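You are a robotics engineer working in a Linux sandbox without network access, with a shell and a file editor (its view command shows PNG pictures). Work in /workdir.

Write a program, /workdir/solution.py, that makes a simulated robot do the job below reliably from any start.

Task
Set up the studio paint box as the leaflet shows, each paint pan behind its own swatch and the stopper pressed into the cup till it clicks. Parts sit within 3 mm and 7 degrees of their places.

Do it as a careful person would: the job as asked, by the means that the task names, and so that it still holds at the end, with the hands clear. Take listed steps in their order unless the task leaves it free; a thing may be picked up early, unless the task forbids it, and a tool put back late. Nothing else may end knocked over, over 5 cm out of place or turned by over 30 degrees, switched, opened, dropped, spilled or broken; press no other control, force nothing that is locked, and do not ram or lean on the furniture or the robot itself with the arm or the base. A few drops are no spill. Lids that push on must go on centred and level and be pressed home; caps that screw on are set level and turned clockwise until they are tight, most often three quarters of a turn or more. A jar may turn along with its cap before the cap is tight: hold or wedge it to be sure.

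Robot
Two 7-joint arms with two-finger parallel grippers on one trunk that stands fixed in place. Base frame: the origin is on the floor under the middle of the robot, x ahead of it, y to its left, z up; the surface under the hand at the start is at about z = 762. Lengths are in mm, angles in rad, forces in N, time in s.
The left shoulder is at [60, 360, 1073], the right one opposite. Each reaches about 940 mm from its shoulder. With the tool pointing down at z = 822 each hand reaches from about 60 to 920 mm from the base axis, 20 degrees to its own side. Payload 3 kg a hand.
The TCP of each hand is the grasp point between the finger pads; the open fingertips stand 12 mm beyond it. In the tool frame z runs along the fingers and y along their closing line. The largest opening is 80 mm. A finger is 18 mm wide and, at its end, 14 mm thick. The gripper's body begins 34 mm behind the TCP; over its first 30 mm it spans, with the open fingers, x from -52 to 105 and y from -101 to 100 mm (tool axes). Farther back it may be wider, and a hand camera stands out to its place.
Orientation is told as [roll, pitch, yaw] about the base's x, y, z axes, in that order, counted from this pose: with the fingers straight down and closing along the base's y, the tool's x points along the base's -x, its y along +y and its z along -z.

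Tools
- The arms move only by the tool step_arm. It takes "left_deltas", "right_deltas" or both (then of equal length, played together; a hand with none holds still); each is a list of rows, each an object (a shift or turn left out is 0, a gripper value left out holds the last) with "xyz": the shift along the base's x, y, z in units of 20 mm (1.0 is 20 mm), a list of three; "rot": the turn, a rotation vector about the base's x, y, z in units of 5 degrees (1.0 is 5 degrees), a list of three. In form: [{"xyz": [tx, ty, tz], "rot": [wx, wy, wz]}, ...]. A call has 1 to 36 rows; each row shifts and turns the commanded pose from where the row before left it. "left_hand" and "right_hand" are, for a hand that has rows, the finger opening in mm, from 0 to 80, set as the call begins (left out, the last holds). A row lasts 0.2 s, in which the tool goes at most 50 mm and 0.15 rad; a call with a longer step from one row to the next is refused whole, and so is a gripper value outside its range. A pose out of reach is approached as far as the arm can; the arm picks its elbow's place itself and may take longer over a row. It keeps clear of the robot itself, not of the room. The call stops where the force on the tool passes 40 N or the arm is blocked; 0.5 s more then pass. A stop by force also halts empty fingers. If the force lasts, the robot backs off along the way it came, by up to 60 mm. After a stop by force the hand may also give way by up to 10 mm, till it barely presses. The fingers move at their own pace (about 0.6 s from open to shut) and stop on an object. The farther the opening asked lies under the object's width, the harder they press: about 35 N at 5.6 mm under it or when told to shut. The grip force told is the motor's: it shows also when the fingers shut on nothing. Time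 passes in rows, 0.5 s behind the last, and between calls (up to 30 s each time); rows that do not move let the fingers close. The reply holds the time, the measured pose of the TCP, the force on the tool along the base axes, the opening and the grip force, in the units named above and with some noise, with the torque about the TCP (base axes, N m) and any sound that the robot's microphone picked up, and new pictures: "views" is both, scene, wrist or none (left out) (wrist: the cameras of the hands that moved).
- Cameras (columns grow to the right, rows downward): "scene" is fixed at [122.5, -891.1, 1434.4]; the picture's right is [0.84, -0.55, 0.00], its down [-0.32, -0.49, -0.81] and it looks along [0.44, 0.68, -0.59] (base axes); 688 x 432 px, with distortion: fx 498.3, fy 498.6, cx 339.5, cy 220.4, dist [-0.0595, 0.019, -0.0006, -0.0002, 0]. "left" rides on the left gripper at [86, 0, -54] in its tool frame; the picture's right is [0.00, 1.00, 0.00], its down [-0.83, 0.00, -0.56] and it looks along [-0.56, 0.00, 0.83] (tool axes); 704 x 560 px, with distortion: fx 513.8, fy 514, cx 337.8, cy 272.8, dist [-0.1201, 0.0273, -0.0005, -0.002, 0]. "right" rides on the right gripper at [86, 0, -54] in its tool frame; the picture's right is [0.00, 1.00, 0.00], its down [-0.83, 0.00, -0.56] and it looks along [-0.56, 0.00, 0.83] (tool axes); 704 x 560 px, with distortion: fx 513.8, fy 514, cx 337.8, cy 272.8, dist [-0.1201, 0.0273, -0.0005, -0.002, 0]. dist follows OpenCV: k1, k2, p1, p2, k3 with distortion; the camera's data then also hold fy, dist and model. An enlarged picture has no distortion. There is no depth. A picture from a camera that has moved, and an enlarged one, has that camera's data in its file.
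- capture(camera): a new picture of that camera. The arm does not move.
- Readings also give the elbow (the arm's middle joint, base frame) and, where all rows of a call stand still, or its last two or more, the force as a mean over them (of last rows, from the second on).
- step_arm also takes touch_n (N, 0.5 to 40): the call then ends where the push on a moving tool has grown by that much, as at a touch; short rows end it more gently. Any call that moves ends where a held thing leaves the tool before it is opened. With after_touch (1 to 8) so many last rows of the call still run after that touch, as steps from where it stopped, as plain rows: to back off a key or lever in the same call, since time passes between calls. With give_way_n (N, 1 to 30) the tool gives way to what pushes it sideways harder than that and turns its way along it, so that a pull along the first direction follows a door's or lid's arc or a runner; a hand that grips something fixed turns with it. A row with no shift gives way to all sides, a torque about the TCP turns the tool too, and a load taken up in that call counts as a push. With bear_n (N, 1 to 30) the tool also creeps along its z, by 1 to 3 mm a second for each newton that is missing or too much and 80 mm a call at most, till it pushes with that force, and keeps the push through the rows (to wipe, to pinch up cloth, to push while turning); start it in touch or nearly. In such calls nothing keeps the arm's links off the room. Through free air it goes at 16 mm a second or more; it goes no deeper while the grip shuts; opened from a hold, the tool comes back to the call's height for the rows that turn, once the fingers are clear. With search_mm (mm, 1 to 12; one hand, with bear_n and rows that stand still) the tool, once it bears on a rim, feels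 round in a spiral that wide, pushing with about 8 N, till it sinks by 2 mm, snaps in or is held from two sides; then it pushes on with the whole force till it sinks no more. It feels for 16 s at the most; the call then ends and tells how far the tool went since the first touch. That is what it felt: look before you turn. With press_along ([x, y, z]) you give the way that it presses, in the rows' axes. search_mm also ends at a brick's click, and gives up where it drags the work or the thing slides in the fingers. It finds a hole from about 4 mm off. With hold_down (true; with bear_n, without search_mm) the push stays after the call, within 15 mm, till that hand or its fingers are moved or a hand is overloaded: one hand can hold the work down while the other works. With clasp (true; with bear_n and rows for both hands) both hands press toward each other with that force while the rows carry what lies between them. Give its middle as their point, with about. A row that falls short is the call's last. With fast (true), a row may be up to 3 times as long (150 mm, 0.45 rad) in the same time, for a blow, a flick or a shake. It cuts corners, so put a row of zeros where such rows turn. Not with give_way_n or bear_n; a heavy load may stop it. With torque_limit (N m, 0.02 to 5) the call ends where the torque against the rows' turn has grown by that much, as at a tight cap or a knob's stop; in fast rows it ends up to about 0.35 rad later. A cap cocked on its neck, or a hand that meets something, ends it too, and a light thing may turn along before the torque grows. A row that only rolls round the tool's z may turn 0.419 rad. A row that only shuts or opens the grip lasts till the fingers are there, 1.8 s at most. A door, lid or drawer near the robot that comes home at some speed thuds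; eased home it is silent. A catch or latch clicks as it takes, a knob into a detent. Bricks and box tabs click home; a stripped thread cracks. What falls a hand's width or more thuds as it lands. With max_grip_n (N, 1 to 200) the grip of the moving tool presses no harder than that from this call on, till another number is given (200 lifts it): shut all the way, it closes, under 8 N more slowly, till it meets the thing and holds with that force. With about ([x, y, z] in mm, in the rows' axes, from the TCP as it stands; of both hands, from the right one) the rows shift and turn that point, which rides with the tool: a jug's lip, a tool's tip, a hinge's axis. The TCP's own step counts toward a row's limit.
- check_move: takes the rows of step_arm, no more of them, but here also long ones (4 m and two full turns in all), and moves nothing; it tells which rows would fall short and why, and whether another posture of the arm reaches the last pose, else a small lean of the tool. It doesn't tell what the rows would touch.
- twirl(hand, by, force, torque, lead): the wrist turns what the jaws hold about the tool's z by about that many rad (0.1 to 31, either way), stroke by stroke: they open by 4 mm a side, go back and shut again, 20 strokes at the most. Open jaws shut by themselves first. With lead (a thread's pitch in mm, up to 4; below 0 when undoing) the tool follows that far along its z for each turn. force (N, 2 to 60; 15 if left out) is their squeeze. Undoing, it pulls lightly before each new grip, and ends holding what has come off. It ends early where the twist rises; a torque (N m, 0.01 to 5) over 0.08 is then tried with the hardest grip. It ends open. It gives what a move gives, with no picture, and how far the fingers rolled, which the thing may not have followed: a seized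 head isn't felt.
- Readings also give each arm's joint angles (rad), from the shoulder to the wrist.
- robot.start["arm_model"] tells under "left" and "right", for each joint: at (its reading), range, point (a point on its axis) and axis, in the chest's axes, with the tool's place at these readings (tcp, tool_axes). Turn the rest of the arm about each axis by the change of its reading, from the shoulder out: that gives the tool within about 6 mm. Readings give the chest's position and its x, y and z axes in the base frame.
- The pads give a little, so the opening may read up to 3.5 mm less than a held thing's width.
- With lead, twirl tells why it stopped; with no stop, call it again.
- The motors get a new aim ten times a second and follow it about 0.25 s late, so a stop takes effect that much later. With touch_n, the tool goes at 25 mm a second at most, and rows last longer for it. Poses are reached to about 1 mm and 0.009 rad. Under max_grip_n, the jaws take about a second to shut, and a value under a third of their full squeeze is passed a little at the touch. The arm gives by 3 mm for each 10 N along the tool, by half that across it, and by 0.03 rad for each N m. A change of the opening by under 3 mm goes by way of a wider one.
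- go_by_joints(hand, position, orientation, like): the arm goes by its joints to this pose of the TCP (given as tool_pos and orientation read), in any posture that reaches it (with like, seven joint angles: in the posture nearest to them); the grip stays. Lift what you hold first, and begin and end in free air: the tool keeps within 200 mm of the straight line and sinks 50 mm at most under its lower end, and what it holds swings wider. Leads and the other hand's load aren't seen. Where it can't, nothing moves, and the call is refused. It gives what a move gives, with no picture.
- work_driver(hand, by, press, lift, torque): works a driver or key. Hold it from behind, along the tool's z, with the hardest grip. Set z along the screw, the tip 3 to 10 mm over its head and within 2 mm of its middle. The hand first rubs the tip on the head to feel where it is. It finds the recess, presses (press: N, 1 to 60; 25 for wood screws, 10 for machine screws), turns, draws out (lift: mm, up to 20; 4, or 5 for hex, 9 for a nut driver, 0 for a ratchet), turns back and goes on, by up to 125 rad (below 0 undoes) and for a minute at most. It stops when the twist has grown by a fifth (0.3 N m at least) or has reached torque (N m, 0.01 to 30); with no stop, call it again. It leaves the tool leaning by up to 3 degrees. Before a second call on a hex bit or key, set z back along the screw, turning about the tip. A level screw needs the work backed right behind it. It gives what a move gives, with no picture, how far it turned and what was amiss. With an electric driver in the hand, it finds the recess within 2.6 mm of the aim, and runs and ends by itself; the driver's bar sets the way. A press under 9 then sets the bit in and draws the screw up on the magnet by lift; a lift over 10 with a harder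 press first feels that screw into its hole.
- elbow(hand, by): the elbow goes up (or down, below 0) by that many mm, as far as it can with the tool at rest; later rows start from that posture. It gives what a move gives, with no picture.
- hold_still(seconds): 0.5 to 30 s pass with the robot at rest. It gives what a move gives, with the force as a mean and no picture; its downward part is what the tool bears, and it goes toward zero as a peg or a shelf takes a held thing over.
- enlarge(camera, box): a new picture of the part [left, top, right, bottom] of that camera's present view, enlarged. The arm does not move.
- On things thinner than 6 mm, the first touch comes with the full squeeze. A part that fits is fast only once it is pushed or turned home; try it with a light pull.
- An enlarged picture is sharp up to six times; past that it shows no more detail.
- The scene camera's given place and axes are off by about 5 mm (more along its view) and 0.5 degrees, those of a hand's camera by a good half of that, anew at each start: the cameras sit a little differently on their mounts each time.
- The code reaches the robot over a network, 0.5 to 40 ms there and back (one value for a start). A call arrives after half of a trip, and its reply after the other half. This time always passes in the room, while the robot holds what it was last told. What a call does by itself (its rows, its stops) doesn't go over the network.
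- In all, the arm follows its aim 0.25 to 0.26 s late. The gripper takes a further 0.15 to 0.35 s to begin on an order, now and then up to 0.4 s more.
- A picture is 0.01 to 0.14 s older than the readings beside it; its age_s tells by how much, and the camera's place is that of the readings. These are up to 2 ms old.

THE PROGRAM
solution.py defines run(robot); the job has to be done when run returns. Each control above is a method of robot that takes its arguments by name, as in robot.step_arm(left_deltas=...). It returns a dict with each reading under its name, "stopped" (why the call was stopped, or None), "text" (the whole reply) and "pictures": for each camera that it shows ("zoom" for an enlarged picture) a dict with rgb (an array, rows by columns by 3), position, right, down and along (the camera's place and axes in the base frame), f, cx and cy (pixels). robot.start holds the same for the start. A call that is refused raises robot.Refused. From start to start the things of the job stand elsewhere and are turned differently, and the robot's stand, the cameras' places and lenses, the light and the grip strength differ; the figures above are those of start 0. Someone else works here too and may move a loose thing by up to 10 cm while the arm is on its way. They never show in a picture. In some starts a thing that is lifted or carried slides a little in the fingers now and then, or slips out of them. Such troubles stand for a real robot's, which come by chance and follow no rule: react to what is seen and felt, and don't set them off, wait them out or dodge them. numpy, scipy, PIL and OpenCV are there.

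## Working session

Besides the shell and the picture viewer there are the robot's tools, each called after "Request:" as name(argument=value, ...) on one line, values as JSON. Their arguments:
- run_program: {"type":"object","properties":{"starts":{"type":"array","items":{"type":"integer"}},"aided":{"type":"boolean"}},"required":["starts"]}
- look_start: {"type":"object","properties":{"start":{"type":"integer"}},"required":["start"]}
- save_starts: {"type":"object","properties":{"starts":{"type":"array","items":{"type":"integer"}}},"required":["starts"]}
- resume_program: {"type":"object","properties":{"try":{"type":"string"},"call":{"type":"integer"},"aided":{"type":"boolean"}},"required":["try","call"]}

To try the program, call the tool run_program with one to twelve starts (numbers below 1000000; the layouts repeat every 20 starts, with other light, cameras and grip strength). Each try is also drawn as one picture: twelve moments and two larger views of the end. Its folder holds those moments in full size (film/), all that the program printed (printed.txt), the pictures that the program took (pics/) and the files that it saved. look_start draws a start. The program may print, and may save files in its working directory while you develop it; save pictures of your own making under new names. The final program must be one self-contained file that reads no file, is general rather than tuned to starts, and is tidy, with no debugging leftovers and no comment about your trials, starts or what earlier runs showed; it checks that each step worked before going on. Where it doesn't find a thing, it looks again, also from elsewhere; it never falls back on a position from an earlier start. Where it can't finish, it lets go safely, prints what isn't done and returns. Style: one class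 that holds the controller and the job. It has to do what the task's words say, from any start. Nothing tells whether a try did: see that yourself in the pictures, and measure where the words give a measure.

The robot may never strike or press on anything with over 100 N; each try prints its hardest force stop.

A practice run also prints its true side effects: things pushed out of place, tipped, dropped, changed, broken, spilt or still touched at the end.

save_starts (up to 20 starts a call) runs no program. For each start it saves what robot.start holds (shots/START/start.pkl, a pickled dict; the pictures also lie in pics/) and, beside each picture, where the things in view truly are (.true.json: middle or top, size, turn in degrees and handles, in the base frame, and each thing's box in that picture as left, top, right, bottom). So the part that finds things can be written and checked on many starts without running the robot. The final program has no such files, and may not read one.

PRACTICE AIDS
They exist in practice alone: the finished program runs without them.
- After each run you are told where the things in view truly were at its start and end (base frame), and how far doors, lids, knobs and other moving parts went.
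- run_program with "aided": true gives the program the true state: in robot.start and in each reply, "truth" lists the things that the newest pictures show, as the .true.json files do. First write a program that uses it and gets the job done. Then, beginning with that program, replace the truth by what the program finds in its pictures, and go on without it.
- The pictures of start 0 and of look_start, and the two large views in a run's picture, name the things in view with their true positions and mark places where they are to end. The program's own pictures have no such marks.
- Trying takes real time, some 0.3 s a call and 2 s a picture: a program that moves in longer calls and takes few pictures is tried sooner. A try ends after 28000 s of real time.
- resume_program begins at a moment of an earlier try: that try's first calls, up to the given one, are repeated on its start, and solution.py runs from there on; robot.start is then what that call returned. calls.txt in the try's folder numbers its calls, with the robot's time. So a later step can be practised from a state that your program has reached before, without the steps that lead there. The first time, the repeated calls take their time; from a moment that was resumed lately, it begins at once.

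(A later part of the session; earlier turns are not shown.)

```bash
cd /workdir && sed -n 1,420p solution.py
```

```text
"""Sets up the studio paint box: twelve pans, the dish, the cup, its stopper and the brush.

Things are found by fitting their edges to the hand cameras' pictures. Each part is measured before
it is picked and again in the fingers, lowered by touch, and looked at once more after it is let go.
A part that has been moved or has slipped is searched for, and set upright if it has fallen over.
"""
from functools import lru_cache
from itertools import product
from types import SimpleNamespace as Record

import cv2
import numpy as np
from numpy.linalg import inv, norm
from scipy import fft
from scipy.ndimage import gaussian_filter, uniform_filter
from scipy.spatial import ConvexHull
from scipy.spatial.transform import Rotation


# ---------------------------------------------------------------- geometry
# Poses are 4 x 4 matrices. Lengths are in mm; yaw, pitch and roll are in degrees.

def pose(xyz=(0, 0, 0), yaw=0.0, pitch=0.0, roll=0.0):
    T = np.eye(4)
    T[:3, :3] = Rotation.from_euler("ZYX", [yaw, pitch, roll], degrees=True).as_matrix()
    T[:3, 3] = xyz
    return T


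def nudge(x):
    """The pose of a shift x[:3] with a rotation vector x[3:6]."""
    T = pose(x[:3])
    T[:3, :3] = cv2.Rodrigues(np.asarray(x[3:6], float))[0]
    return T


def gap(A, B):
    """Shift and rotation vector, along the base's axes, that lead from pose A to pose B."""
    return np.r_[B[:3, 3] - A[:3, 3], Rotation.from_matrix(B[:3, :3] @ A[:3, :3].T).as_rotvec()]


def advanced(T, x):
    """T after a shift and a turn about its own origin, both along the base's axes."""
    T = T.copy()
    T[:3, :3] = nudge(x)[:3, :3] @ T[:3, :3]
    T[:3, 3] += x[:3]
    return T


def raised(T, by):
    return pose((0, 0, by)) @ T


def backed(tool, by):
    return tool @ pose((0, 0, -by))


def apply(T, points):
    return np.asarray(points, float) @ T[:3, :3].T + T[:3, 3]


def heading(T):
    return np.degrees(np.arctan2(T[1, 0], T[0, 0]))


def angle(a, b):
    return np.degrees(np.arccos(np.clip(np.dot(a, b) / norm(a) / norm(b), -1, 1)))


def tilt(T):
    return angle(T[:3, 2], (0, 0, 1))


def distance(A, B):
    return norm(A[:3, 3] - B[:3, 3])


def alike(A, B):
    return (abs(A - B) < (0.2, 0.2, 0.2, 6)).all()


def ring(a, b, r, z, at=(0, 0)):
    """Rectangle with half sides a and b and corner radius r at height z, anticlockwise."""
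    steps = 1 if r == 0 else 3 if r < 6 else 10
    loop = []
    for k, (sx, sy) in enumerate(((1, 1), (-1, 1), (-1, -1), (1, -1))):
        t = (k + np.linspace(0, 1, steps + 1)) * np.pi / 2
        loop.append(np.c_[sx * (a - r) + r * np.cos(t) + at[0],
                          sy * (b - r) + r * np.sin(t) + at[1], np.full(len(t), z)])
    return np.vstack(loop)


def circle(r, z, at=(0, 0)):
    t = np.linspace(0, 2 * np.pi, 40 if r > 6 else 20, endpoint=False)
    return np.c_[r * np.cos(t) + at[0], r * np.sin(t) + at[1], np.full(len(t), z)]


def trace(loop, step=1.2):
    """Evenly spaced points along a closed loop, and the loop's direction at each."""
    sides = np.roll(loop, -1, 0) - loop
    lengths = norm(sides, axis=1)
    ends = np.cumsum(lengths)
    s = np.arange(step / 2, ends[-1], step)
    k = np.searchsorted(ends, s)
    along = sides[k] / lengths[k, None]
    return loop[k] + along * (s - ends[k] + lengths[k])[:, None], along


def marks(*loops):
    """Edge points, directions and contrasts of loops given as (loop, contrast)."""
    traced = [(*trace(loop), contrast) for loop, contrast in loops]
    return (np.vstack([points for points, _, _ in traced]), np.vstack([along for _, along, _ in traced]),
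            np.concatenate([np.full(len(points), contrast) for points, _, contrast in traced]))


def solid(*loops):
    """The convex body round some loops: its corners, points along its edges and its bounding planes."""
    points = np.vstack(loops)
    hull = ConvexHull(points)
    edges = {tuple(sorted(pair)) for face in hull.simplices for pair in zip(face, np.roll(face, 1))}
    skin = np.vstack([np.linspace(points[i], points[j], min(int(norm(points[i] - points[j]) / 5) + 2, 60))
                      for i, j in edges])
    return Record(points=points[hull.vertices], skin=np.unique(skin.round(1), axis=0),
                  planes=np.unique(hull.equations.round(4), axis=0))


def block(x, y, z):
    return solid([(a, b, c) for a in x for b in y for c in z])


def moved(solids, T):
    return [Record(points=apply(T, s.points), skin=apply(T, s.skin), planes=s.planes @ inv(T)) for s in solids]


def corners(solids):
    return np.vstack([s.points for s in solids])


def lowest(solids, T):
    return apply(T, corners(solids))[:, 2].min()


def heights(points, s):
    """How far each point lies above each bounding plane of a solid."""
    return points @ s.planes[:, :3].T + s.planes[:, 3]


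def apart(some, others, margin):
    """Whether two sets of solids keep the margin between them."""
    bounds = np.array([(s.points.min(0), s.points.max(0)) for s in others]).reshape(-1, 2, 3)
    for a in some:
        near = ((bounds[:, 0] - margin < a.points.max(0)) & (bounds[:, 1] + margin > a.points.min(0))).all(1)
        for b in (others[k] for k in np.flatnonzero(near)):
            if heights(a.points, b).min(0).max() > margin:
                continue
            if min(heights(a.skin, b).max(1).min(), heights(b.skin, a).max(1).min()) < margin:
                return False
    return True


def hidden(points, eye, solids, margin):
    """Which points a solid, grown by the margin, hides from the eye."""
    hid = np.zeros(len(points), bool)
    middle = points.mean(0) if len(points) else eye
    radius = norm(points - middle, axis=1).max(initial=0)
    for s in solids:
        if (np.minimum(heights(middle, s) - radius, heights(eye, s)) > margin).any():
            continue
        height = heights(points, s) - margin
        rate = (eye - points) @ s.planes[:, :3].T + 1e-9
        t = -height / rate
        hid |= np.where(rate < 0, t, 0).max(1).clip(0) < np.where(rate > 0, t, 1).min(1)
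    return hid


# ---------------------------------------------------------------- vision
# A view is a picture with its camera. An edge's contrast is 1 where it gets whiter outward,
# -1 where it gets darker outward and 0 where above all the hue changes.

GRAIN = 2.0             # spacing of the lattice on which a tumbled part is looked for


def camera_of(shot):
    eye = pose(shot["position"])
    eye[:3, :3] = Rotation.from_matrix(np.transpose([shot["right"], shot["down"], shot["along"]])).as_matrix()
    return Record(rgb=cv2.GaussianBlur(shot["rgb"].astype(np.float32), (0, 0), 0.7), eye=eye,
                  focal=np.array([shot["f"], shot.get("fy", shot["f"])]), centre=np.array([shot["cx"], shot["cy"]]),
                  dist=np.array(shot.get("dist", np.zeros(5)), float))


def project(view, points, eye=None):
    """Pixel places of points of the base frame."""
    q = apply(inv(view.eye if eye is None else eye), points)
    depth = np.maximum(q[..., 2], 1.0)
    x, y = (q[..., 0] / depth).clip(-1.5, 1.5), (q[..., 1] / depth).clip(-1.5, 1.5)
    k1, k2, p1, p2, k3 = view.dist
    r = x * x + y * y
    gain = 1 + r * (k1 + r * (k2 + r * k3))
    return np.stack([x * gain + 2 * p1 * x * y + p2 * (r + 2 * x * x),
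                     y * gain + 2 * p2 * x * y + p1 * (r + 2 * y * y)], -1) * view.focal + view.centre


def sample(image, uv):
    values = cv2.remap(image, uv.reshape(-1, *uv.shape[-2:]).astype(np.float32, copy=False), None, cv2.INTER_LINEAR,
                       borderMode=cv2.BORDER_REPLICATE)
    return values.reshape(uv.shape[:-1] + image.shape[2:])


def in_sight(view, uv):
    return ((uv > 5) & (uv < np.array(view.rgb.shape[1::-1]) - 6)).all(-1)


def visible(view, points, others=()):
    return in_sight(view, project(view, points)) & ~hidden(points, view.eye[:3, 3], view.fingers + list(others), 0.3)


def colours_at(view, points):
    return sample(view.rgb, project(view, points))


def colour_at(view, points):
    return np.median(colours_at(view, points), 0)


def colour_gap(a, b, brightness=0.3):
    """How unlike colours are in hue and, with some weight, in brightness."""
    a, b = a + 4, b + 4
    top_a, top_b = a.max(-1, keepdims=True), b.max(-1, keepdims=True)
    return np.hypot(norm(a / top_a - b / top_b, axis=-1), brightness * np.log(top_a / top_b)[..., 0])


def shows_seam(view, T, points, along):
    """Whether a thin dark line runs along a good part of some level loop."""
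    offsets = np.arange(-1, 1.01, 0.05)[:, None] * np.cross(along, (0, 0, 1))[:, None]
    profile = colours_at(view, apply(T, points[:, None] + offsets)).mean(2)
    dip = (np.minimum(profile[:, :-12], profile[:, 12:]) - profile[:, 6:-6]).max(1)
    return np.mean(dip > 0.015 * profile.mean(1)) > 0.2


def level_grid(centre, span, grain):
    ticks = np.arange(-span, span, grain)
    return np.dstack([*np.meshgrid(ticks, ticks), np.zeros((len(ticks),) * 2)]) + centre


def responses(view, grid, outlines):
    """For each flat outline, how well the picture's edges run along it round each point of a level grid."""
    uv, grain = project(view, grid), grid[0, 1, 0] - grid[0, 0, 0]
    blur = 0.4 * grain * view.focal[0] / norm(grid.mean((0, 1)) - view.eye[:3, 3])
    plan = sample(cv2.GaussianBlur(view.rgb, (0, 0), blur), uv)
    slope = (cv2.Sobel(plan, -1, 1, 0) + 1j * cv2.Sobel(plan, -1, 0, 1)) / 8
    field = (slope ** 2).mean(2) / ((abs(slope) ** 2).mean(2) + 2.0 ** 2) * in_sight(view, uv)
    size = fft.next_fast_len(len(grid))
    spectrum = fft.fft2(gaussian_filter(field, 0.6).astype(np.complex64), (size, size))
    for points, along in outlines:
        cells = np.rint(points[:, :2] / grain).astype(int) % size
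        kernel = np.zeros_like(spectrum)
        np.add.at(kernel, tuple(cells.T[::-1]), np.exp(2j * np.arctan2(-along[:, 0], along[:, 1])) / len(cells))
        yield fft.ifft2(spectrum * fft.fft2(kernel).conj()).real[:len(grid), :len(grid)].copy()


def on_level(points, eye, z):
    """Where the lines of sight through some points meet a level."""
    return eye + (points - eye) * (z - eye[2]) / (points - eye)[..., 2:]


def sightings(shape, view, level, count):
    """Upright poses, standing at the given level, at which the top of a shape matches the picture best."""
    eye, ray = view.eye[:3, 3], view.eye[:3, 2]
    centre = on_level(eye + ray, eye, level + shape.outline[0][0, 2])
    grid = level_grid(centre, 0.85 * norm(centre - eye), shape.grain)
    outlines = [[apply(pose(yaw=yaw), column) for column in shape.outline[:2]] for yaw in shape.yaws]
    best, best_yaw = np.zeros((2, *grid.shape[:2]))
    for yaw, score in zip(shape.yaws, responses(view, grid, outlines)):
        best_yaw[score > best], best = yaw, np.maximum(best, score)
    j, i = np.nonzero((best == cv2.dilate(best, np.ones((9, 9)))) & (best > 0.2))
    return [Record(pose=pose((*grid[j[k], i[k], :2], level), best_yaw[j[k], i[k]]), score=best[j[k], i[k]])
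            for k in np.argsort(-best[j, i])[:count]]


def tumbled_sightings(shape, views, lattice, bonus, count):
    """Poses, any way up and with their middle on a lattice, at which a shape matches some pictures best."""
    centre = lattice.mean((0, 1, 2))
    poses = [pose(centre, yaw) @ attitude @ inv(pose(shape.middle))
             for attitude, yaw in product(shape.attitudes, range(0, 360, 15))]

    def outline(T, view):
        points, along, _, _ = own_edges(shape, T, view)
        here, ahead = (on_level(apply(T, points + by * along), view.eye[:3, 3], centre[2]) for by in (0, 0.1))
        return here - centre, ahead - here

    def scores(view):
        cast = on_level(lattice, view.eye[:3, 3], centre[2])
        grid = level_grid(centre, abs(cast - centre).max() + 35, GRAIN)
        cells = ((cast - grid[0, 0])[..., :2] / GRAIN).astype(np.float32)
        return (sample(score, cells) for score in responses(view, grid, (outline(T, view) for T in poses)))

    found = []
    for T, *each in zip(poses, *map(scores, views)):
        merit = sum(each) / len(each) + bonus
        found.append((merit.max(), pose(lattice.reshape(-1, 3)[merit.argmax()] - centre) @ T))
    return [T for _, T in sorted(found, key=lambda pair: -pair[0])[:count]]


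def brightest_outline(shape, view, places, yaws):
    """Of some poses, the one at which a shape's flat outline has white within and dark without."""
    points, along, _ = (column[::10] for column in shape.marks)
    normal = np.cross(points - points.mean(0), along).sum(0)
    outward = np.cross(along, normal / norm(normal))
    white = cv2.GaussianBlur(view.rgb.min(2), (0, 0), 1.5)
    best = []
    for yaw in yaws:
        inner, outer = (project(view, places[:, None] + apply(pose(yaw=yaw), points + side * outward))
                        for side in (-3, 3))
        score = (np.tanh((sample(white, inner) - sample(white, outer)) / 25) * in_sight(view, outer)).mean(1)
        best.append((score.max(), yaw, score.argmax()))
    _, yaw, k = max(best)
    return pose(places[k], yaw)


def own_edges(shape, T, view):
    """The edge points that a shape turns to the eye, in its own frame, their directions, contrasts and share."""
    edges = [shape.marks] if shape.marks else []
    for s in shape.solids if shape.silhouette is not None else []:
        q = apply(inv(view.eye) @ T, s.points)
        outermost = cv2.convexHull((q[:, :2] / q[:, 2:]).astype(np.float32), None, True, False)[:, 0]
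        edges.append(marks((s.points[outermost], shape.silhouette)))
    points, along, contrast = (np.concatenate(column) for column in zip(*edges))
    keep = ~hidden(points, apply(inv(T), view.eye[:3, 3]), shape.solids, -0.25)
    return points[keep], along[keep], contrast[keep], keep.mean()


def model_edges(shape, T, view, others):
    """Those of a shape's own edges that nothing else hides."""
    points, along, contrast, share = own_edges(shape, T, view)
    keep = visible(view, apply(T, points), others)
    return points[keep], along[keep], contrast[keep], share * keep.mean()


def find_edges(shape, T, view, others, reach):
    """For each visible edge point of a shape, the picture's best edge within reach mm of it."""
    points, along, contrast, share = model_edges(shape, T, view, others)
    if len(points) < 30:
        return None
    uv = project(view, apply(T, points))
    tangent = project(view, apply(T, points + 0.1 * along)) - uv
    tangent /= norm(tangent, axis=1, keepdims=True) + 1e-9
    normal = np.c_[-tangent[:, 1], tangent[:, 0]]
    scale = view.focal[0] / np.median(apply(inv(view.eye) @ T, points)[:, 2])
    span = max(reach * scale, 1.5)
    s = np.arange(-np.ceil(span) - 2, np.ceil(span) + 2.1, 0.5)
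    line = uv[:, None] + s[:, None] * normal[:, None]
    profile = np.mean([sample(view.rgb, line + k * tangent[:, None]) for k in (-1.5, 0, 1.5)], 0)
    slope, s = profile[:, 4:] - profile[:, :-4], s[2:-2]
    white = profile.min(2)
    strength = np.where(contrast[:, None] == 0, np.hypot(3 * slope.std(2), 0.4 * slope.mean(2)),
                        contrast[:, None] * (white[:, 4:] - white[:, :-4]))
    peak = (strength[:, 1:-1] >= strength[:, :-2]) & (strength[:, 1:-1] > strength[:, 2:])
    merit = np.sqrt(strength[:, 1:-1].clip(0)) * peak * np.exp(-0.5 * (s[1:-1] / span) ** 2)
    row, k = np.arange(len(uv)), merit.argmax(1) + 1
    before, top, after = (strength[row, k + i] for i in (-1, 0, 1))
    offset = s[k] + (0.25 * (before - after) / np.minimum(before - 2 * top + after, -1e-6)).clip(-0.5, 0.5)
    weight = (merit.max(1) > 0) * ((top - 2.0) / 8.0).clip(0, 1)
    return Record(points=points, uv=uv + offset[:, None] * normal, normal=normal, weight=weight,
                  view=view, scale=scale, share=share)


def misfit(edges, T, eye=None):
    """How far, in mm, the shape's edge points lie from the edges found for them."""
    return ((project(edges.view, apply(T, edges.points), eye) - edges.uv) * edges.normal).sum(1) / edges.scale


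def solve(residual, weight, spread, soft, x):
    """Robust least squares; each unknown is expected within its spread of 0."""
    spread = np.asarray(spread, float)
    r = residual(x)
    J = np.array([(residual(x + step) - r) * 1e3 for step in np.diag(spread) * 1e-3]).T
    y = np.zeros(len(x))
    for _ in range(6):
        w = weight / (1 + ((r + J @ y) / soft) ** 2) / 0.5 ** 2
        y = np.linalg.solve(J.T @ (J * w[:, None]) + np.eye(len(x)), -J.T @ (w * r) - x / spread)
    return x + y * spread


def refine(shape, guess, views, others=(), reaches=(4, 2.5, 1.5, 1, 0.7, 0.6), freedom=1.0):
    """Fit a shape to the edges in some pictures: its pose, the share of its edges in sight, and of those that agree."""
    x, spread = np.zeros(6), np.multiply(shape.spread, freedom)
    for reach in reaches:
        found = list(filter(None, (find_edges(shape, guess @ nudge(x), view, others, reach) for view in views)))
        if not found:
            return Record(pose=guess, share=0.0, score=0.0)
        x = solve(lambda x: np.concatenate([misfit(edges, guess @ nudge(x)) for edges in found]),
                  np.concatenate([edges.weight for edges in found]), spread, reach / 3, x)
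    T = guess @ nudge(x)
    agree = [(edges.weight > 0.1) & (abs(misfit(edges, T)) < max(0.35, 1.2 / edges.scale)) for edges in found]
    return Record(pose=T, share=sum(edges.share for edges in found) / len(views), score=np.concatenate(agree).mean())


# ---------------------------------------------------------------- the hand

DOWN = np.diag([-1.0, 1.0, -1.0, 1.0])          # the tool's axes with the fingers straight down
CAMERA_TILT = 34.18
MOUNT = pose((86, 0, -54), pitch=-CAMERA_TILT) @ pose(yaw=90)
FINGERTIP = 11.7                                # beyond the TCP
PALM = [solid(ring(20, 90, 0, -34), ring(22, 101, 0, -46), ring(28, 101, 0, -150)),
        block((20, 107), (-17, 17), (-105, -47)),
        block((-52, 0), (-18, 18), (-80, -44)),
        solid(ring(55, 55, 5, -105), ring(55, 55, 5, -260))]


@lru_cache(maxsize=None)
def fingers(opening):
    pad = ((0, FINGERTIP), (15, FINGERTIP), (17, -6), (0, -7))
    shank = ((5, -7), (17, -6), (26, -21), (26, -34), (8, -34))
    return [solid([(x, side * (opening / 2 + y), z) for x in (-9.3, 9.3) for y, z in profile])
            for side in (-1, 1) for profile in (pad, shank)]


def grip(height, yaw, width, cost, pitch=0, roll=0, shift=0, depth=0):
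    """A way to hold a part: the fingertips go some depth past a height over its base, shifted along the pads."""
    tool = pose((0, 0, height), yaw) @ pose((shift, 0, 0), pitch=pitch, roll=roll) @ DOWN
```

```bash
cd /workdir && sed -n 420,760p solution.py
```

```text
    tool = pose((0, 0, height), yaw) @ pose((shift, 0, 0), pitch=pitch, roll=roll) @ DOWN
    return Record(pose=backed(tool, FINGERTIP - depth), width=width, cost=cost)


def top_grips(height, widths, shifts=(0,), pitches=(0, -15, 15), rolls=(0,)):
    """Grips on an upright part; its widths are given by the hand's yaw. A part yields to fingers that are rolled."""
    return [grip(height + 9 * abs(np.sin(np.radians(pitch))) + width / 2 * abs(np.sin(np.radians(roll))) / 2,
                 yaw, width, (abs(pitch) + abs(shift)) / 4 + abs(roll), pitch, roll, shift)
            for (yaw, width), pitch, roll, shift in product(widths.items(), pitches, rolls, shifts)]


def round_grips(height, widths, depths):
    """Grips from all round, for a part that has fallen over."""
    return [grip(height, yaw, width, 3 + k, pitch, depth=depth)
            for (yaw, width), pitch, (k, depth) in product(widths.items(), range(-165, 181, 15), enumerate(depths))]


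def flat_grips(height, yaws):
    """Grips on the top and the base of a part that lies on its side."""
    return [grip(height / 2, yaw, height, 8, roll=roll, depth=-4) for yaw, roll in product(yaws, (-90, 90))]


# ---------------------------------------------------------------- the things
# A shape has solids, and for the pictures: marks (edges on its surface), the contrast of its silhouette,
# the outline of its top with the grain and yaws at which that is searched for, and the spread of its pose
# about a guess. A part also has a face that shows its colours, slides that its outline leaves in doubt,
# turns that leave it the same, axes that have to lie as in its seat, and grips.

POCKET_DEPTH = 8
POCKETS = [(-116 + 31 * i, v) for v in (18, -46) for i in range(6)]
SWATCHES = [(u, v - 28.65) for u, v in POCKETS]
LABELS = marks(*[(ring(93, 9.5, 0, 0.4, (-38.5, v - 31.45)), -1) for v in (18, -46)],
               *[(ring(12.5, 5.6, 1, 0.4, at), 1) for at in SWATCHES[:-1]])
BOX_HALF, BOX_HEIGHT = (140, 88), 25.5
CRADLES = [block((u - 4.5, u + 4.5), (61, 79), (0, 15)) for u in (-85, 5)]
BOX = Record(solids=[solid(ring(*BOX_HALF, 0, 0), ring(*BOX_HALF, 0, -BOX_HEIGHT)), *CRADLES],
             marks=LABELS, silhouette=None, outline=LABELS, grain=2.0, yaws=np.arange(-150, -30, 2.0),
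             spread=(8, 8, 8, 0.02, 0.02, 0.1))

BOARD = apply(pose((0, 0, 8), roll=60), ring(210, 148.5, 0, 0, (0, 148.5)))
LEAFLET = Record(solids=[solid(BOARD, BOARD * (1, 1, 0))], marks=marks((BOARD, -1)), silhouette=None,
                 spread=(8, 8, 0.3, 0.001, 0.001, 0.03))

STAY = [pose()]
HALF_TURNS = [pose(), pose(yaw=180)]
ALL_TURNS = [pose(yaw=yaw) for yaw in range(0, 360, 15)]

PAN = Record(solids=[solid(ring(17.4, 11.4, 1, 0), ring(19, 13, 2, 1.4), ring(19, 13, 2, 16.2), ring(18, 12, 1.5, 17))],
             marks=marks((ring(17.8, 11.8, 1.5, 17), 1)), silhouette=-1,
             outline=marks((ring(18.3, 12.3, 2, 17), 0)), grain=1.2, yaws=np.arange(0, 180, 6.0),
             face=circle(8, 17), slides=STAY, spread=(8, 8, 8, 0.04, 0.04, 0.15),
             turns=HALF_TURNS, axes=(0, 2), grips=top_grips(10, {90: 38, 0: 26}, (0, -5, 5)),
             spare_grips=round_grips(8.5, {90: 38, 0: 26}, (-2, -5)) + flat_grips(17, range(0, 180, 15))
             + top_grips(9, {90: 38, 0: 26}, (0, -7, 7), rolls=(-8, 8)))
PAN_RIM = trace(ring(18.4, 12.4, 2, 16.6), 3)[0]
PAN_PAINT = PAN_RIM * (0.83, 0.75, 1)
PAN_SEAM = PAN.marks[:2]
PAINT_LAYER = [block((-17.8, 17.8), (-11.8, 11.8), (16.9, 17))]
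WHITE_PAN = Record(**{**vars(PAN), "marks": marks((ring(18.9, 12.9, 2, 16.3), -1))})

DISH_TOP = marks((ring(32, 21, 4, 18), -1), *[(ring(12.4, 16.4, 5.5, 17.8, (x, 0)), 1) for x in (-14.75, 14.75)])
DISH = Record(solids=[solid(ring(30.5, 19.5, 2.5, 0), ring(32, 21, 4, 1.5), ring(32, 21, 4, 18))],
              marks=DISH_TOP, silhouette=-1, outline=DISH_TOP, grain=1.8, yaws=np.arange(0, 180, 5.0),
              face=ring(29.5, 19, 4, 18), slides=STAY, spread=(8, 8, 8, 0.04, 0.04, 0.15),
              turns=HALF_TURNS, axes=(0, 2), grips=top_grips(10, {0: 42, 90: 64}, (0, -7, 7)),
              spare_grips=round_grips(9, {0: 42, 90: 64}, (-2, -5)) + flat_grips(18, range(0, 180, 15))
              + top_grips(7, {0: 42}, (0, -20, 20), range(-30, 31, 15), (0, -7, 7))
              + top_grips(5, {90: 64}, (0, -10, 10), rolls=(-7, 7, -12, 12)))

CUP_RIM = marks((circle(21, 38), -1), (circle(18.8, 38), 1))
CUP = Record(solids=[solid(circle(19.8, 0), circle(21, 1.2), circle(21, 38))],
             marks=CUP_RIM, silhouette=-1, outline=CUP_RIM, grain=1.0, yaws=[0],
             face=circle(20, 38), slides=STAY, spread=(8, 8, 8, 0.04, 0.04, 1e-5),
             turns=ALL_TURNS, axes=(2,), grips=top_grips(24, {0: 42}),
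             spare_grips=round_grips(19, {0: 42}, (6,)) + flat_grips(38, [0]))

STOPPER = Record(solids=[solid(circle(16, 0), circle(17.6, 2), circle(17.6, 7)),
                         solid(circle(21.5, 7.4), circle(21.5, 11), circle(20.5, 12)),
                         solid(circle(8, 12), circle(8, 23.8), circle(7, 24.8))],
                 marks=None, silhouette=0, outline=marks((circle(21.5, 9.5), 0)), grain=1.5, yaws=[0],
                 face=circle(15, 12), slides=STAY, spread=(8, 8, 8, 0.04, 0.04, 1e-5),
                 turns=ALL_TURNS, axes=(2,), grips=top_grips(13.5, {0: 16}),
                 spare_grips=round_grips(9.5, {0: 43}, (5,)) + round_grips(19.5, {0: 16}, (4,)))

BRUSH_PROFILE = [(-88, 2.8), (-80, 4.5), (42.3, 4.5), (64.3, 3.5), (70.5, 3.7), (88, 0.3)]
BRUSH_BANDS = [(x, tint) for xs, tint in (((-85, -60, -30, 0, 20, 39), (0.2, 0.28, 0.45)),
                                          ((46, 53, 61), (0.6, 0.6, 0.6)),
                                          ((68, 73, 78), (0.33, 0.21, 0.11))) for x in xs]
BRUSH = Record(solids=[solid(*[circle(r, x)[:, [2, 0, 1]] for x, r in BRUSH_PROFILE[a:b]])
                       for a, b in ((0, 3), (2, 4), (3, 6))],
               marks=None, silhouette=0,
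               outline=marks((ring(64, 4.5, 0, 0), 0)), grain=1.8, yaws=np.arange(0, 180, 2.5),
               face=[(x, 0, 0) for x, _ in BRUSH_BANDS],
               slides=[turn @ pose((x, 0, 0)) for turn in HALF_TURNS for x in range(-20, 70, 2)],
               spread=(8, 4, 4, 1e-5, 0.03, 0.1),
               turns=[pose(roll=roll) for roll in range(-24, 25, 4)], axes=(0,),
               grips=[Record(pose=backed(pose((-14, 0, 0), yaw) @ DOWN, depth), width=9, cost=cost)
                      for yaw in (0, 180) for depth, cost in ((3, 0), (8, 2))],
               spare_grips=[grip(height + abs(pitch) / 7, yaw, 9, 3 + abs(x + 14) / 20 + abs(pitch) / 10, pitch,
                                 shift=-x if yaw else x)
                            for yaw, x in product((0, 180), range(-78, 35, 16))
                            for pitch, height in product((0, -35, 35), (-3.7, -2))])


def tumbled(shape, creases, attitudes):
    """A shape as it is looked for when it may lie any way up, with the creases of its underside."""
    columns = zip(*[edges for edges in (shape.marks, marks(*[(loop, 0) for loop in creases])) if edges])
    inner = np.vstack([0.6 * s.points + 0.4 * s.points.mean(0) for s in shape.solids])
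    return Record(solids=shape.solids, marks=[np.concatenate(column) for column in columns], inner=inner,
                  silhouette=shape.silhouette, spread=(8, 8, 8, 0.2, 0.2, 0.2), attitudes=attitudes,
                  middle=(0, 0, corners(shape.solids)[:, 2].mean()))


def has_fallen(shape, T):
    return shape.tumbled is not None and tilt(T) > 10


ROLLS = [pose(roll=roll) for roll in range(0, 181, 15)]
TUMBLES = ROLLS + [pose(pitch=pitch, roll=roll) for pitch in range(15, 180, 15) for roll in (0, 90)]
PAN.tumbled = tumbled(PAN, [ring(18.8, 12.8, 2, 1.2)], TUMBLES)
WHITE_PAN.tumbled = tumbled(WHITE_PAN, [ring(18.8, 12.8, 2, 1.2)], TUMBLES)
DISH.tumbled = tumbled(DISH, [ring(31.8, 20.8, 4, 1.3)], TUMBLES)
CUP.tumbled = tumbled(CUP, [circle(20.8, 1)], ROLLS)
STOPPER.tumbled = tumbled(STOPPER, [circle(17.4, 1.8)], ROLLS)
BRUSH.tumbled = None

SHAPES = (PAN, WHITE_PAN, DISH, CUP, STOPPER, BRUSH)
UPRIGHT = (1, 1, 1, 0.05, 0.05, 1)      # shares of the spread for a part that is taken to stand level

PAINTS = ("yellow", "orange", "red", "pink", "purple", "blue", "teal", "green", "beige", "brown", "black", "white")


def parts_in_order():
    """The parts in the leaflet's order. A seat is a pose in the box's frame; a tint is a colour against white."""
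    rows = [(paint + " pan", WHITE_PAN if paint == "white" else PAN, pose((u, v, -POCKET_DEPTH), 90), None)
            for paint, (u, v) in zip(PAINTS, POCKETS)]
    rows += [("dish", DISH, pose((98, -50, -POCKET_DEPTH)), (0.9, 0.9, 0.9)),
             ("cup", CUP, pose((98, 18, -POCKET_DEPTH)), (0.7, 0.7, 0.7)),
             ("stopper", STOPPER, pose((98, 18, 30.6 - POCKET_DEPTH)), (0.17, 0.38, 0.37)),
             ("brush", BRUSH, pose((-40, 70, 12.5)), [tint for _, tint in BRUSH_BANDS])]
    return [Record(name=name, shape=shape, seat=seat, tint=tint, pose=None, last_seen=None, home=False, tried=[])
            for name, shape, seat, tint in rows]


# ---------------------------------------------------------------- the job

REACH = 706             # longest stretch from shoulder to wrist that is planned with
ELBOW_UP = [-0.4, -0.45, 0, 2.7, 0, 0.9, -0.4]      # joint angles of an arm that stands aside
LOOK_BACK = 50          # how far the hand stands back from a grip to look at the part
CARRY = 28              # height of a carried part over the box
YIELD = 0.3             # how far the arm gives for each newton
HOVER = 14              # height of a part over its seat while it is measured in the fingers
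LOOKOUTS = [(-270, 45), (300, 45), (0, -130), (-260, -120), (290, -120), (-270, 150), (330, 150),
            (0, 40), (-420, 20), (450, 20)]     # places round the box at which parts are looked for
SPOTS = list(product(range(-200, 201, 50), (-140, -190)))       # places in front of the box to set a part down


class Mishap(Exception):
    """A step did not go as planned."""


class PaintBoxJob:
    def __init__(self, robot):
        self.robot = robot
        self.parts = parts_in_order()
        *self.pans, _, self.cup, self.stopper, _ = self.parts
        self.box = self.leaflet = None
        self.table = 762.0
        self.load = None        # the part in the fingers
        self.sounds = ""
        self.reply = robot.start
        self.arms = [self.describe_arm("right", -1), self.describe_arm("left", 1)]

    def run(self):
        try:
            self.get_ready()
            for _ in range(3):
                for part in self.parts:
                    if not part.home:
                        self.bring_home(part)
                if self.inspect():
                    break
        except (Mishap, self.robot.Refused) as trouble:
            print("Cannot go on:", trouble)
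        self.stand_back()
        undone = [part.name for part in self.parts if not part.home]
        print("Not done: " + ", ".join(undone) if undone else "The paint box is set up.")

    # ------------------------------------------------------------ readings and motion

    def describe_arm(self, name, side):
        start = self.robot.start
        shot = start["pictures"][name]
        shoulder = np.add(start["chest position"], start["arm_model"][name]["point"][1])
        return Record(name=name, side=side, shoulder=shoulder, lens=camera_of(shot), parked=False, white=None,
                      seen_from=self.reading(name), tints={part.name: part.tint for part in self.parts},
                      bias=shot["position"] - (self.reading(name) @ MOUNT)[:3, 3], drift=np.zeros(6), fix=pose())

    def reading(self, name):
        roll, pitch, yaw = np.degrees(self.reply[name + "_orientation"])
        return pose(self.reply[name + "_tool_pos"], yaw, pitch, roll) @ DOWN

    @property
    def tool(self):
        """The working hand's pose, as its camera's place tells it."""
        return advanced(self.reading(self.arm.name), self.arm.drift)

    @property
    def opening(self):
        return self.reply[self.arm.name + "_gripper_width"]

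    def step(self, rows, opening=None, **options):
        """Play rows with the working hand and keep track of its load. Tells whether the call was stopped."""
        options[self.arm.name + "_deltas"] = rows
        if opening is not None:
            options[self.arm.name + "_hand"] = float(opening)
        self.reply = self.robot.step_arm(**options)
        self.sounds += self.reply.get("heard") or ""
        part = self.load
        if part:
            before, part.pose = part.pose, self.tool @ part.hold
            if self.opening < part.width - 5:       # a slip is felt late, so the part lies some way back
                back = gap(part.pose, before)[:3]
                self.load, part.pose = None, pose(back * 65 / max(norm(back), 130)) @ part.pose
                self.lose(part, "slipped out of the fingers")
        return self.reply["stopped"] is not None

    def set_fingers(self, opening):
        self.step([{"xyz": [0, 0, 0]}] * 3, opening)

    def bearing(self, arm, point):
        return np.degrees(np.arctan2(point[1] - arm.shoulder[1], point[0] - arm.shoulder[0]))

    def coordinates(self, arm, tool):
        """A tool pose as place, lean and yaw, and how far that yaw is from the middle of the wrist's range."""
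        upright = tool @ DOWN
        lean = np.cross((0, 0, 1), upright[:3, 2])
        lean *= np.radians(angle((0, 0, 1), upright[:3, 2])) / max(norm(lean), 1e-9)
        middle = self.bearing(arm, tool[:3, 3]) - 45 * arm.side
        twist = (heading(nudge(np.r_[0, 0, 0, -lean]) @ upright) - middle + 180) % 360 - 180
        return np.r_[tool[:3, 3], lean, middle + twist], twist

    def strain(self, arm, tool):
        """How awkward a pose is for an arm; infinite where it is out of reach."""
        coordinates, twist = self.coordinates(arm, tool)
        axis = tool[:3, 2]
        flange = tool[:3, 3] - 207 * axis - arm.shoulder
        outward = flange - (flange @ axis) * axis
        stretch = norm(flange - 88 * outward / norm(outward))
        lean = norm(coordinates[3:6])
        if not 280 < stretch < REACH or abs(twist) > min(140, 175 - 110 * lean) or tool[0, 3] < 300:
            return np.inf
        return 2 * (stretch / REACH) ** 6 + 2 * (twist / 140) ** 2 + 6 * lean

    def path(self, way, stride):
        """Poses from the present one along some waypoints, at most a stride apart."""
        stops = [self.coordinates(self.arm, tool)[0] for tool in [self.tool, *way]]
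        poses = []
        for a, b in zip(stops, stops[1:]):
            turn = norm(b[3:6] - a[3:6]) + np.radians(abs(b[6] - a[6]))
            for c in np.linspace(a, b, int(max(norm(b[:3] - a[:3]) / stride, turn / 0.14)) + 2)[1:]:
                poses.append(advanced(pose(c[:3], c[6]) @ DOWN, np.r_[0, 0, 0, c[3:6]]))
        return poses

    def move(self, *way, stride=40, rest=1, opening=None, **options):
        """Go along waypoints. Tells whether something stopped the hand."""
        poses = [self.tool] + self.path(way, stride)
        steps = [gap(a, b) for a, b in zip(poses, poses[1:])] + [np.zeros(6)] * rest
        rows = [{"xyz": (s[:3] / 20).tolist(), "rot": (np.degrees(s[3:]) / 5).tolist()} for s in steps]
        return any(self.step(rows[k:k + 36], opening, **options) for k in range(0, len(rows), 36))

    def feel(self, goal, stride=1.5):
        """Go slowly to a pose, or until something is touched."""
        return self.move(goal, stride=stride, rest=0, touch_n=7)

    def settle(self, goal, within):
        """Come exactly to a pose nearby."""
        for _ in range(5):
            error = gap(self.tool, goal)
            if norm(error[:2]) < within and abs(error[2]) < 2 * within and norm(error[3:]) < 0.012:
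                return
            if self.feel(goal, 5):
                break
        if distance(self.tool, goal) > 3:
            raise Mishap("the hand does not come to its place")

    def hand_solids(self, opening):
        return PALM + fingers(round(opening))

    def known_parts(self, *but):
        """Solids of the parts whose places are known."""
        return [s for part in self.parts if part.pose is not None and all(part is not other for other in but)
                for s in moved(part.shape.solids, part.pose)]

    def surroundings(self, *but):
        return self.known_parts(*but) + ([] if self.box is None else moved(BOX.solids, self.box))

    def obstacles(self, floor, *but):
        """The surroundings, the leaflet with room to spare and all that lies under a floor."""
        solids = self.surroundings(*but) + [block((0, 1300), (-1000, 800), (floor - 100, floor))]
        if self.leaflet is not None:
            for shift in ((-3, -3, 0), (3, -3, 0)):
                solids += moved(LEAFLET.solids, self.leaflet @ pose(shift))
        return solids

    def travel(self, goal, opening=None):
        """Go to a pose in free air: straight if that is clear, else higher up or nearer the robot."""
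        if opening is None and norm(gap(self.tool, goal) / (4, 4, 4, 0.03, 0.03, 0.03)) < 1:
            return
        body = self.hand_solids(max(self.opening, opening or 0))
        if self.load:
            body = body + moved(self.load.shape.solids, self.load.hold)
        around = self.obstacles(self.table + 25, self.load)
        ends = (self.tool, goal)
        top = max(end[2, 3] for end in ends)
        ways = [[goal]]
        for back, rise in sorted(product((0, 40, 80, 140), (0, 15, 40, 80, 140)), key=sum):
            a, b = (raised(end, top + rise - end[2, 3]) for end in ends)
            ways.append([a, *[pose((-back, 0, 0)) @ end for end in (a, b) if back], b, goal])
        for way in ways:
            poses = [tool for tool in self.path(way, 12) if min(distance(tool, end) for end in ends) > 6]
            if all(apart(moved(body, tool), around, 2) for tool in poses):
                if self.move(*way, stride=30 if self.load else 45, rest=2, opening=opening):
                    raise Mishap("the hand was stopped on its way")
                return
        raise Mishap("there is no clear way")

    def contorted(self):
        """Whether the working arm's elbow has wandered far round, which costs it reach."""
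        return abs(self.reply[self.arm.name + "_joint angles"][2]) > 1.0

    def park(self):
        """Stand aside, with the elbow up."""
        name, place = self.arm.name, [400, 500 * self.arm.side, 1000]
        self.travel(pose(place) @ DOWN)
        if self.contorted() and not self.load:
            try:
                self.reply = self.robot.go_by_joints(hand=name, position=place, orientation=[0, 0, 0], like=ELBOW_UP)
            except self.robot.Refused as refusal:
                print("The arm keeps its posture:", refusal)
```

```bash
cd /workdir && sed -n 760,1080p solution.py
```

```text
                print("The arm keeps its posture:", refusal)
        self.arm.parked = True

    def use(self, arm):
        """Work with one arm, the other standing aside."""
        for other in self.arms:
            if other is not arm and not other.parked:
                self.arm = other
                self.park()
        self.arm = arm
        if self.contorted() and not self.load:
            self.park()
        arm.parked = False

    # ------------------------------------------------------------ looking

    def picture(self, of=None):
        """A view from the working hand, enlarged on some points if they are given."""
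        arm = self.arm
        if of is None:
            shot = self.robot.capture(camera=arm.name)["pictures"][arm.name]
        else:
            size = np.array(arm.lens.rgb.shape[1::-1])
            uv = project(arm.lens, of, self.tool @ MOUNT @ arm.fix).clip(0, size)
            half = size * np.clip((np.ptp(uv, axis=0) / size).max() * 0.75, 0.1, 0.5)
            middle = ((uv.min(0) + uv.max(0)) / 2).clip(half, size - half)
            window = np.r_[middle - half, middle + half].astype(int).tolist()
            shot = self.robot.enlarge(camera=arm.name, box=window)["pictures"]["zoom"]
        view = camera_of(shot)
        view.mounted = pose(-arm.bias) @ view.eye
        view.eye = view.mounted @ arm.fix
        arm.drift = gap(self.reading(arm.name), view.mounted @ inv(MOUNT))
        arm.seen_from = self.tool
        view.fingers = moved(fingers(round(self.opening)), self.tool)
        return view

    def viewpoint(self, arm, target, depth, turn, lean, roll=0):
        """The tool pose whose camera faces a target, its line of sight leaning from the vertical."""
        yaw = self.bearing(arm, target) - turn * arm.side
        eye = pose(yaw=yaw, pitch=CAMERA_TILT - lean) @ DOWN @ MOUNT @ pose(yaw=roll)
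        eye[:3, 3] = target - depth * eye[:3, 2]
        return eye @ inv(MOUNT)

    def can_stand(self, arm, tool, around):
        return self.strain(arm, tool) < np.inf and apart(moved(self.hand_solids(80), tool), around, 15)

    def nearest_arms(self, target):
        return sorted(self.arms, key=lambda arm: norm(target - arm.shoulder) - 60 * (arm is self.arm))

    def aim(self, target, depth, turn=0, leans=(15, 25, 35, 45), arms=None):
        """Point a camera at a target. Tells whether one can be."""
        around = self.obstacles(self.table + 50)
        for arm, lean in product(arms or self.nearest_arms(target), leans):
            tool = self.viewpoint(arm, target, depth, turn, lean)
            if self.can_stand(arm, tool, around):
                self.use(arm)
                self.travel(tool, None if self.load else 80)
                return True
        return False

    def see_box(self, view):
        """Measure the box by its labels. Tells whether the picture shows it."""
        others = self.known_parts()
        fits = [] if self.box is None else [refine(BOX, self.box, [view], others)]
        if not fits or fits[0].score < 0.7:
            guesses = sightings(BOX, view, self.table + BOX_HEIGHT, 3)
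            fits = [fit for fit in (refine(BOX, guess.pose, [view], others) for guess in guesses) if fit.share > 0.4]
        fit = max(fits, key=lambda fit: fit.score, default=None)
        if fit is None or fit.score < 0.6:
            return False
        self.put_box(fit.pose)
        return True

    def put_box(self, T):
        if self.box is not None:
            for part in self.parts:
                if part.home:
                    part.pose = T @ inv(self.box) @ part.pose
        self.box = T

    def find_box(self, arms=None):
        places = [(x, y, self.table) for y in (-200, 50, -450) for x in (630, 450, 800)]
        for target in places if self.box is None else [self.box[:3, 3], *places]:
            if self.aim(np.array(target), 430, leans=(30, 40), arms=arms) and self.see_box(self.picture()):
                return
        raise Mishap("the box is not to be seen")

    def find_leaflet(self):
        places = np.array(list(product(range(-200, 201, 5), range(90, 300, 4), [0.0])))
        for u, depth in ((70, 480), (0, 520), (140, 440), (-70, 520)):
            target = apply(self.box, (u, 150, 40))
            turn = self.bearing(self.arm, target) * self.arm.side
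            if self.aim(target, depth, turn, (55, 65), [self.arm]):
                view = self.picture()
                ground = apply(pose((*self.box[:2, 3], self.table), -90), places + (u, 0, 0))
                guess = brightest_outline(LEAFLET, view, ground, range(-102, -77, 2))
                fit = refine(LEAFLET, guess, [view], self.surroundings(), (6, 4, 2, 1.5))
                if fit.score > 0.5:
                    self.leaflet = fit.pose
                    return
        raise Mishap("the leaflet is not to be seen")

    def varied_views(self, arm, targets, settings, count):
        """Tool poses that look at some targets from directions that differ as much as an arm allows."""
        around = self.obstacles(self.table + 70)
        tools = [self.viewpoint(arm, target, *setting) for target, setting in product(targets, settings)]
        tools = [tool for tool in tools if tilt(tool @ DOWN) < 30 and self.can_stand(arm, tool, around)]
        chosen = tools[:1]
        while len(chosen) < min(count, len(tools)):
            chosen.append(max(tools, key=lambda tool: min(
                norm(gap(tool, other) / (350, 350, 350, 1, 1, 1)) for other in chosen)))
        return sorted(chosen, key=lambda tool: -arm.side * self.coordinates(arm, tool)[1])

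    def survey(self, target, depth, of=None):
        """Pictures of a target from three sides, enlarged on some points if they are given."""
        settings = list(product([depth], (30, 0, 60, -30, 90, -55, 115), (35, 45, 22)))
        for arm in self.nearest_arms(target):
            tools = self.varied_views(arm, [target], settings, 3)
            if len(tools) == 3:
                self.use(arm)
                views = []
                for tool in tools:
                    self.travel(tool, 80)
                    views.append(self.picture(of))
                return views
        return []

    def calibrate(self):
        """Find how the working hand's camera sits on its mount, and what it takes for white."""
        settings = list(product((180, 270), (0, -50, 45, 90), (20, 38, 55), (0, -35, 35)))
        for _ in range(3):
            views, edges = [], []
            for tool in self.varied_views(self.arm, apply(self.box, [(-85, -45, 0), (0, -45, 0)]), settings, 7):
                self.travel(tool, 80)
                view = self.picture()
                if self.see_box(view):
                    views.append(view)
                    edges.append(find_edges(BOX, self.box, view, (), 0.7))
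            if len(views) >= 4:
                def residual(x):
                    return np.concatenate([misfit(found, self.box @ nudge(x[:6]), found.view.mounted @ nudge(x[6:]))
                                           for found in edges])
                weight, x = np.concatenate([found.weight for found in edges]), np.zeros(12)
                for soft in (3, 1, 0.5):
                    x = solve(residual, weight, (10, 10, 10, 0.1, 0.1, 0.1, 3, 3, 3, 0.006, 0.006, 0.006), soft, x)
                if np.percentile(abs(residual(x))[weight > 0.5], 90) < 0.7:
                    self.arm.fix = nudge(x[6:])
                    self.put_box(self.box @ nudge(x[:6]))
                    if self.read_swatches(views):
                        return
            self.find_box([self.arm])
        raise Mishap("the camera cannot be calibrated")

    def read_swatches(self, views):
        """Give each pan the tint of its swatch, taken against the paper on both sides. Tells whether all show."""
        whites = []
        for view in views:
            view.eye = view.mounted @ self.arm.fix
        for pan, (u, v) in zip(self.pans, SWATCHES):
            swatch = apply(self.box, circle(3, 0.4, (u, v)))
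            paper = apply(self.box, [(u + side, v + along, 0.4) for side in (-14.2, 14.2) for along in (-6, -4, -2)])
            colours = [(colour_at(view, swatch), colour_at(view, paper)) for view in views
                       if visible(view, np.vstack([swatch, paper])).all()]
            if not colours:
                return False
            self.arm.tints[pan.name] = np.median([colour / white for colour, white in colours], 0)
            whites += [white for _, white in colours]
        self.arm.white = np.median(whites, 0)
        return True

    def unlikeness(self, part, colours, brightness=0.3):
        return colour_gap(colours, self.arm.white * self.arm.tints[part.name], brightness)

    def name_by_colour(self, shape, T, view, others):
        """The part of some shape whose colour shows at a pose, if any. Paint is taken against the pan's white rim."""
        if shape is PAN or shape is WHITE_PAN:
            paint, rim = apply(T, PAN_PAINT), apply(T, PAN_RIM)
            shown = visible(view, paint, others) & visible(view, rim, others)
            colours = self.arm.white * colours_at(view, paint) / np.maximum(colours_at(view, rim), 1)
            gaps = [(self.unlikeness(pan, np.median(colours[shown], 0), 0.6), pan) for pan in self.pans if shown.any()]
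        else:
            face = apply(T, shape.face)
            shown = visible(view, face, others)
            gaps = [(self.unlikeness(part, colours_at(view, face))[shown].mean(), part)
                    for part in self.parts if part.shape is shape and shown.any()]
        unlike, part = min(gaps, key=lambda pair: pair[0], default=(np.inf, None))
        return part if unlike < 0.5 and part.shape is shape else None

    def recognise(self, shape, guess, others):
        """Look closely for a shape near a pose. Gives the fit, with the part that is there, if any."""
        view = self.picture(apply(guess, corners(shape.solids)))
        upright = refine(shape, guess, [view], others, freedom=UPRIGHT)
        free = refine(shape, upright.pose, [view], others)
        fit = free if free.score > upright.score + 0.03 else upright
        fit.part = self.name_by_colour(shape, fit.pose, view, others) if fit.score > 0.6 and fit.share > 0.25 else None
        fit.view = view
        return fit

    def over_box(self, points, margin=0):
        return (abs(apply(inv(self.box), points)[..., :2]) < np.add(BOX_HALF, margin)).all(-1)

    def rests(self, part, T):
        """Whether a pose is at a height at which a part can lie: on the table, a tray, the box or a part in it."""
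        middle = apply(T, corners(part.shape.solids)).mean(0)
        least = BOX_HEIGHT - POCKET_DEPTH if self.over_box(middle, -15) else 0
        most = BOX_HEIGHT + (32 if part is self.stopper else 16) if self.over_box(middle, 25) else 30
        return least - 5 < lowest(part.shape.solids, T) - self.table < most

    def off_colour(self, part, T, view, others):
        """How far the colours within a part's outline are from those that it would show at some pose."""
        inner = apply(T, part.shape.tumbled.inner)
        colours = colours_at(view, inner)
        gaps = self.unlikeness(part, colours)
        if part.shape is PAN:
            painted = hidden(inner, view.eye[:3, 3], moved(PAINT_LAYER, T), 0)
            gaps = np.where(painted, gaps, colour_gap(colours, self.arm.white))
        elif part.shape is WHITE_PAN and angle(T[:3, 2], view.eye[:3, 3] - T[:3, 3]) < 80:
            gaps += -0.15 if shows_seam(view, T, *PAN_SEAM) else 0.15
        return gaps[visible(view, inner, others)]

    def likelihood(self, part, views, lattice):
        """How well each point of a lattice does for a part's middle, by the room and by the colours there."""
        floor = self.table + 5 + (BOX_HEIGHT - POCKET_DEPTH) * self.over_box(lattice)
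        taken = [heights(lattice, s).max(-1) < 2 for s in self.known_parts(part)
                 if norm(s.points.mean(0) - lattice.mean((0, 1, 2))) < 150]
        colours = np.array([colours_at(view, lattice) for view in views])
        unlike = self.unlikeness(part, colours)
        if part.shape is PAN:
            unlike = np.minimum(unlike, colour_gap(colours, self.arm.white))
        return -uniform_filter(unlike.clip(0, 0.6).mean(0), (1, 5, 5)) - np.any([lattice[..., 2] < floor, *taken], 0)

    def fit_tumbled(self, part, views, centre, span, rise, guesses=()):
        """The best fit, round some point, of a part that may lie any way up; None if there is no good one."""
        shape, others = part.shape.tumbled, self.surroundings(part)
        lattice = np.array([level_grid(centre + (0, 0, z), span, GRAIN) for z in np.arange(-rise, rise + 1, GRAIN)])
        bonus = self.likelihood(part, views, lattice)
        if bonus.max() > -0.3:
            guesses = [*guesses, *tumbled_sightings(shape, views, lattice, bonus, 24)]
        fits = [refine(shape, guess, views, others, (2.5, 1.5, 1, 0.7, 0.6)) for guess in guesses]
        fits = [fit for fit in fits if fit.share > 0.25 and self.rests(part, fit.pose)]
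        for fit in fits:
            fit.merit = fit.score - np.concatenate(
                [[0.5], *[self.off_colour(part, fit.pose, view, others) for view in views]]).mean()
        return max((fit for fit in fits if fit.merit > 0.35), key=lambda fit: fit.merit, default=None)

    def measure_tumbled(self, part, guess):
        """Look closely, from three sides, at a part that may lie any way up. Tells whether it is there."""
        middle = apply(guess, part.shape.tumbled.middle)
        views = self.survey(middle, 220, apply(guess, corners(part.shape.solids)))
        fit = views and self.fit_tumbled(part, views, middle, 8, 8, [guess])
        if fit:
            part.pose = fit.pose
        return bool(fit)

    def measure(self, part, guess):
        """Look closely at where a part should stand. Tells whether it is there."""
        fit = self.recognise(part.shape, guess, self.surroundings(part))
        if fit.part is part:
            part.pose = fit.pose
        return fit.part is part

    def measure_in_fingers(self, part):
        """See how the part sits in the fingers, for it may have slid."""
        view = self.picture(apply(part.pose, corners(part.shape.solids)))
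        if part.shape is WHITE_PAN:     # before the white labels, its edges along the dark pads are needed too
            view.fingers = moved(fingers(round(self.opening) + 3), self.tool)
        others = self.surroundings(part)
        fits = [refine(part.shape, part.pose, [view], others, (1.5, 1, 0.7, 0.6))]
        for x, z, pitch in product((0, -5, 5), (0, 4), (0, -12, 12)):
            if fits[-1].score > 0.9:
                break
            slid = pose((x, 0, 8 + z), pitch=pitch) @ pose((0, 0, -8))
            fits.append(refine(part.shape, self.tool @ slid @ part.hold, [view], others))
        fit = max(fits, key=lambda fit: fit.score)
        if fit.score < 0.45:
            raise Mishap(f"the {part.name} does not sit in the fingers as it should")
        part.hold, part.pose = inv(self.tool) @ fit.pose, fit.pose

    def vacant(self, T):
        return all(part.pose is None or distance(part.pose, T) > 15 for part in self.parts)

    def leads(self, shape, view, on_box):
        """Poses in a wide view at which a loose part of some shape may lie, by its outline and its colour."""
        parts, leads = [part for part in self.parts if part.shape is shape and not part.home], []
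        level = self.table + (BOX_HEIGHT + 3 if on_box else 12) - lowest(shape.solids, pose())
        for guess in sightings(shape, view, level, 24) if parts else []:
            colours = colours_at(view, np.array([apply(guess.pose @ slide, shape.face) for slide in shape.slides]))
            unlike = np.min([self.unlikeness(part, colours).mean(-1) + 0.1 * (part.pose is not None)
                             for part in parts], 0)
            leads.append(Record(shape=shape, pose=guess.pose @ shape.slides[unlike.argmin()],
                                merit=guess.score - unlike.min()))
        return [lead for lead in leads
                if lead.merit > 0.42 and self.over_box(lead.pose[:3, 3], 10 if on_box else -10) == on_box]

    def convinces(self, fit):
        """Whether a fit is good enough to take a part as found."""
        part = fit.part
        if part is None or part.home or has_fallen(part.shape, fit.pose) or not self.rests(part, fit.pose):
            return False
        if fit.share < 0.45 or fit.score < (0.75 if part.pose is None else 0.85):
            return False
        if part.shape is WHITE_PAN:     # only the seam round its paint tells it from a pan that lies upside down
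            return shows_seam(fit.view, fit.pose, *PAN_SEAM)
        if part.shape is BRUSH:         # the other brushes on the desk have longer handles
            butt = apply(fit.pose, [(-84, 0, 0), (-94, 0, 0)])
            return visible(fit.view, butt).all() and colour_gap(*colours_at(fit.view, butt)) > 0.2
        return True

    def scan(self, view):
        """Find, in a wide view, the upright loose parts that lie where none is known to."""
        lost = [part.shape for part in self.parts if part.pose is None and part.last_seen is not None]
        leads = [lead for shape in SHAPES for lead in self.leads(shape, view, False)]
        leads += [lead for shape in lost for lead in self.leads(shape, view, True)]
        settled, misses = [], 0
        for lead in sorted(leads, key=lambda lead: -lead.merit):
            if misses < 4 and self.vacant(lead.pose) and any(part.pose is None for part in self.parts):
                fit = self.recognise(lead.shape, lead.pose, self.surroundings())
                if self.convinces(fit) and fit.part.name not in settled:
                    fit.part.pose = fit.pose
                    settled.append(fit.part.name)
                else:
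```

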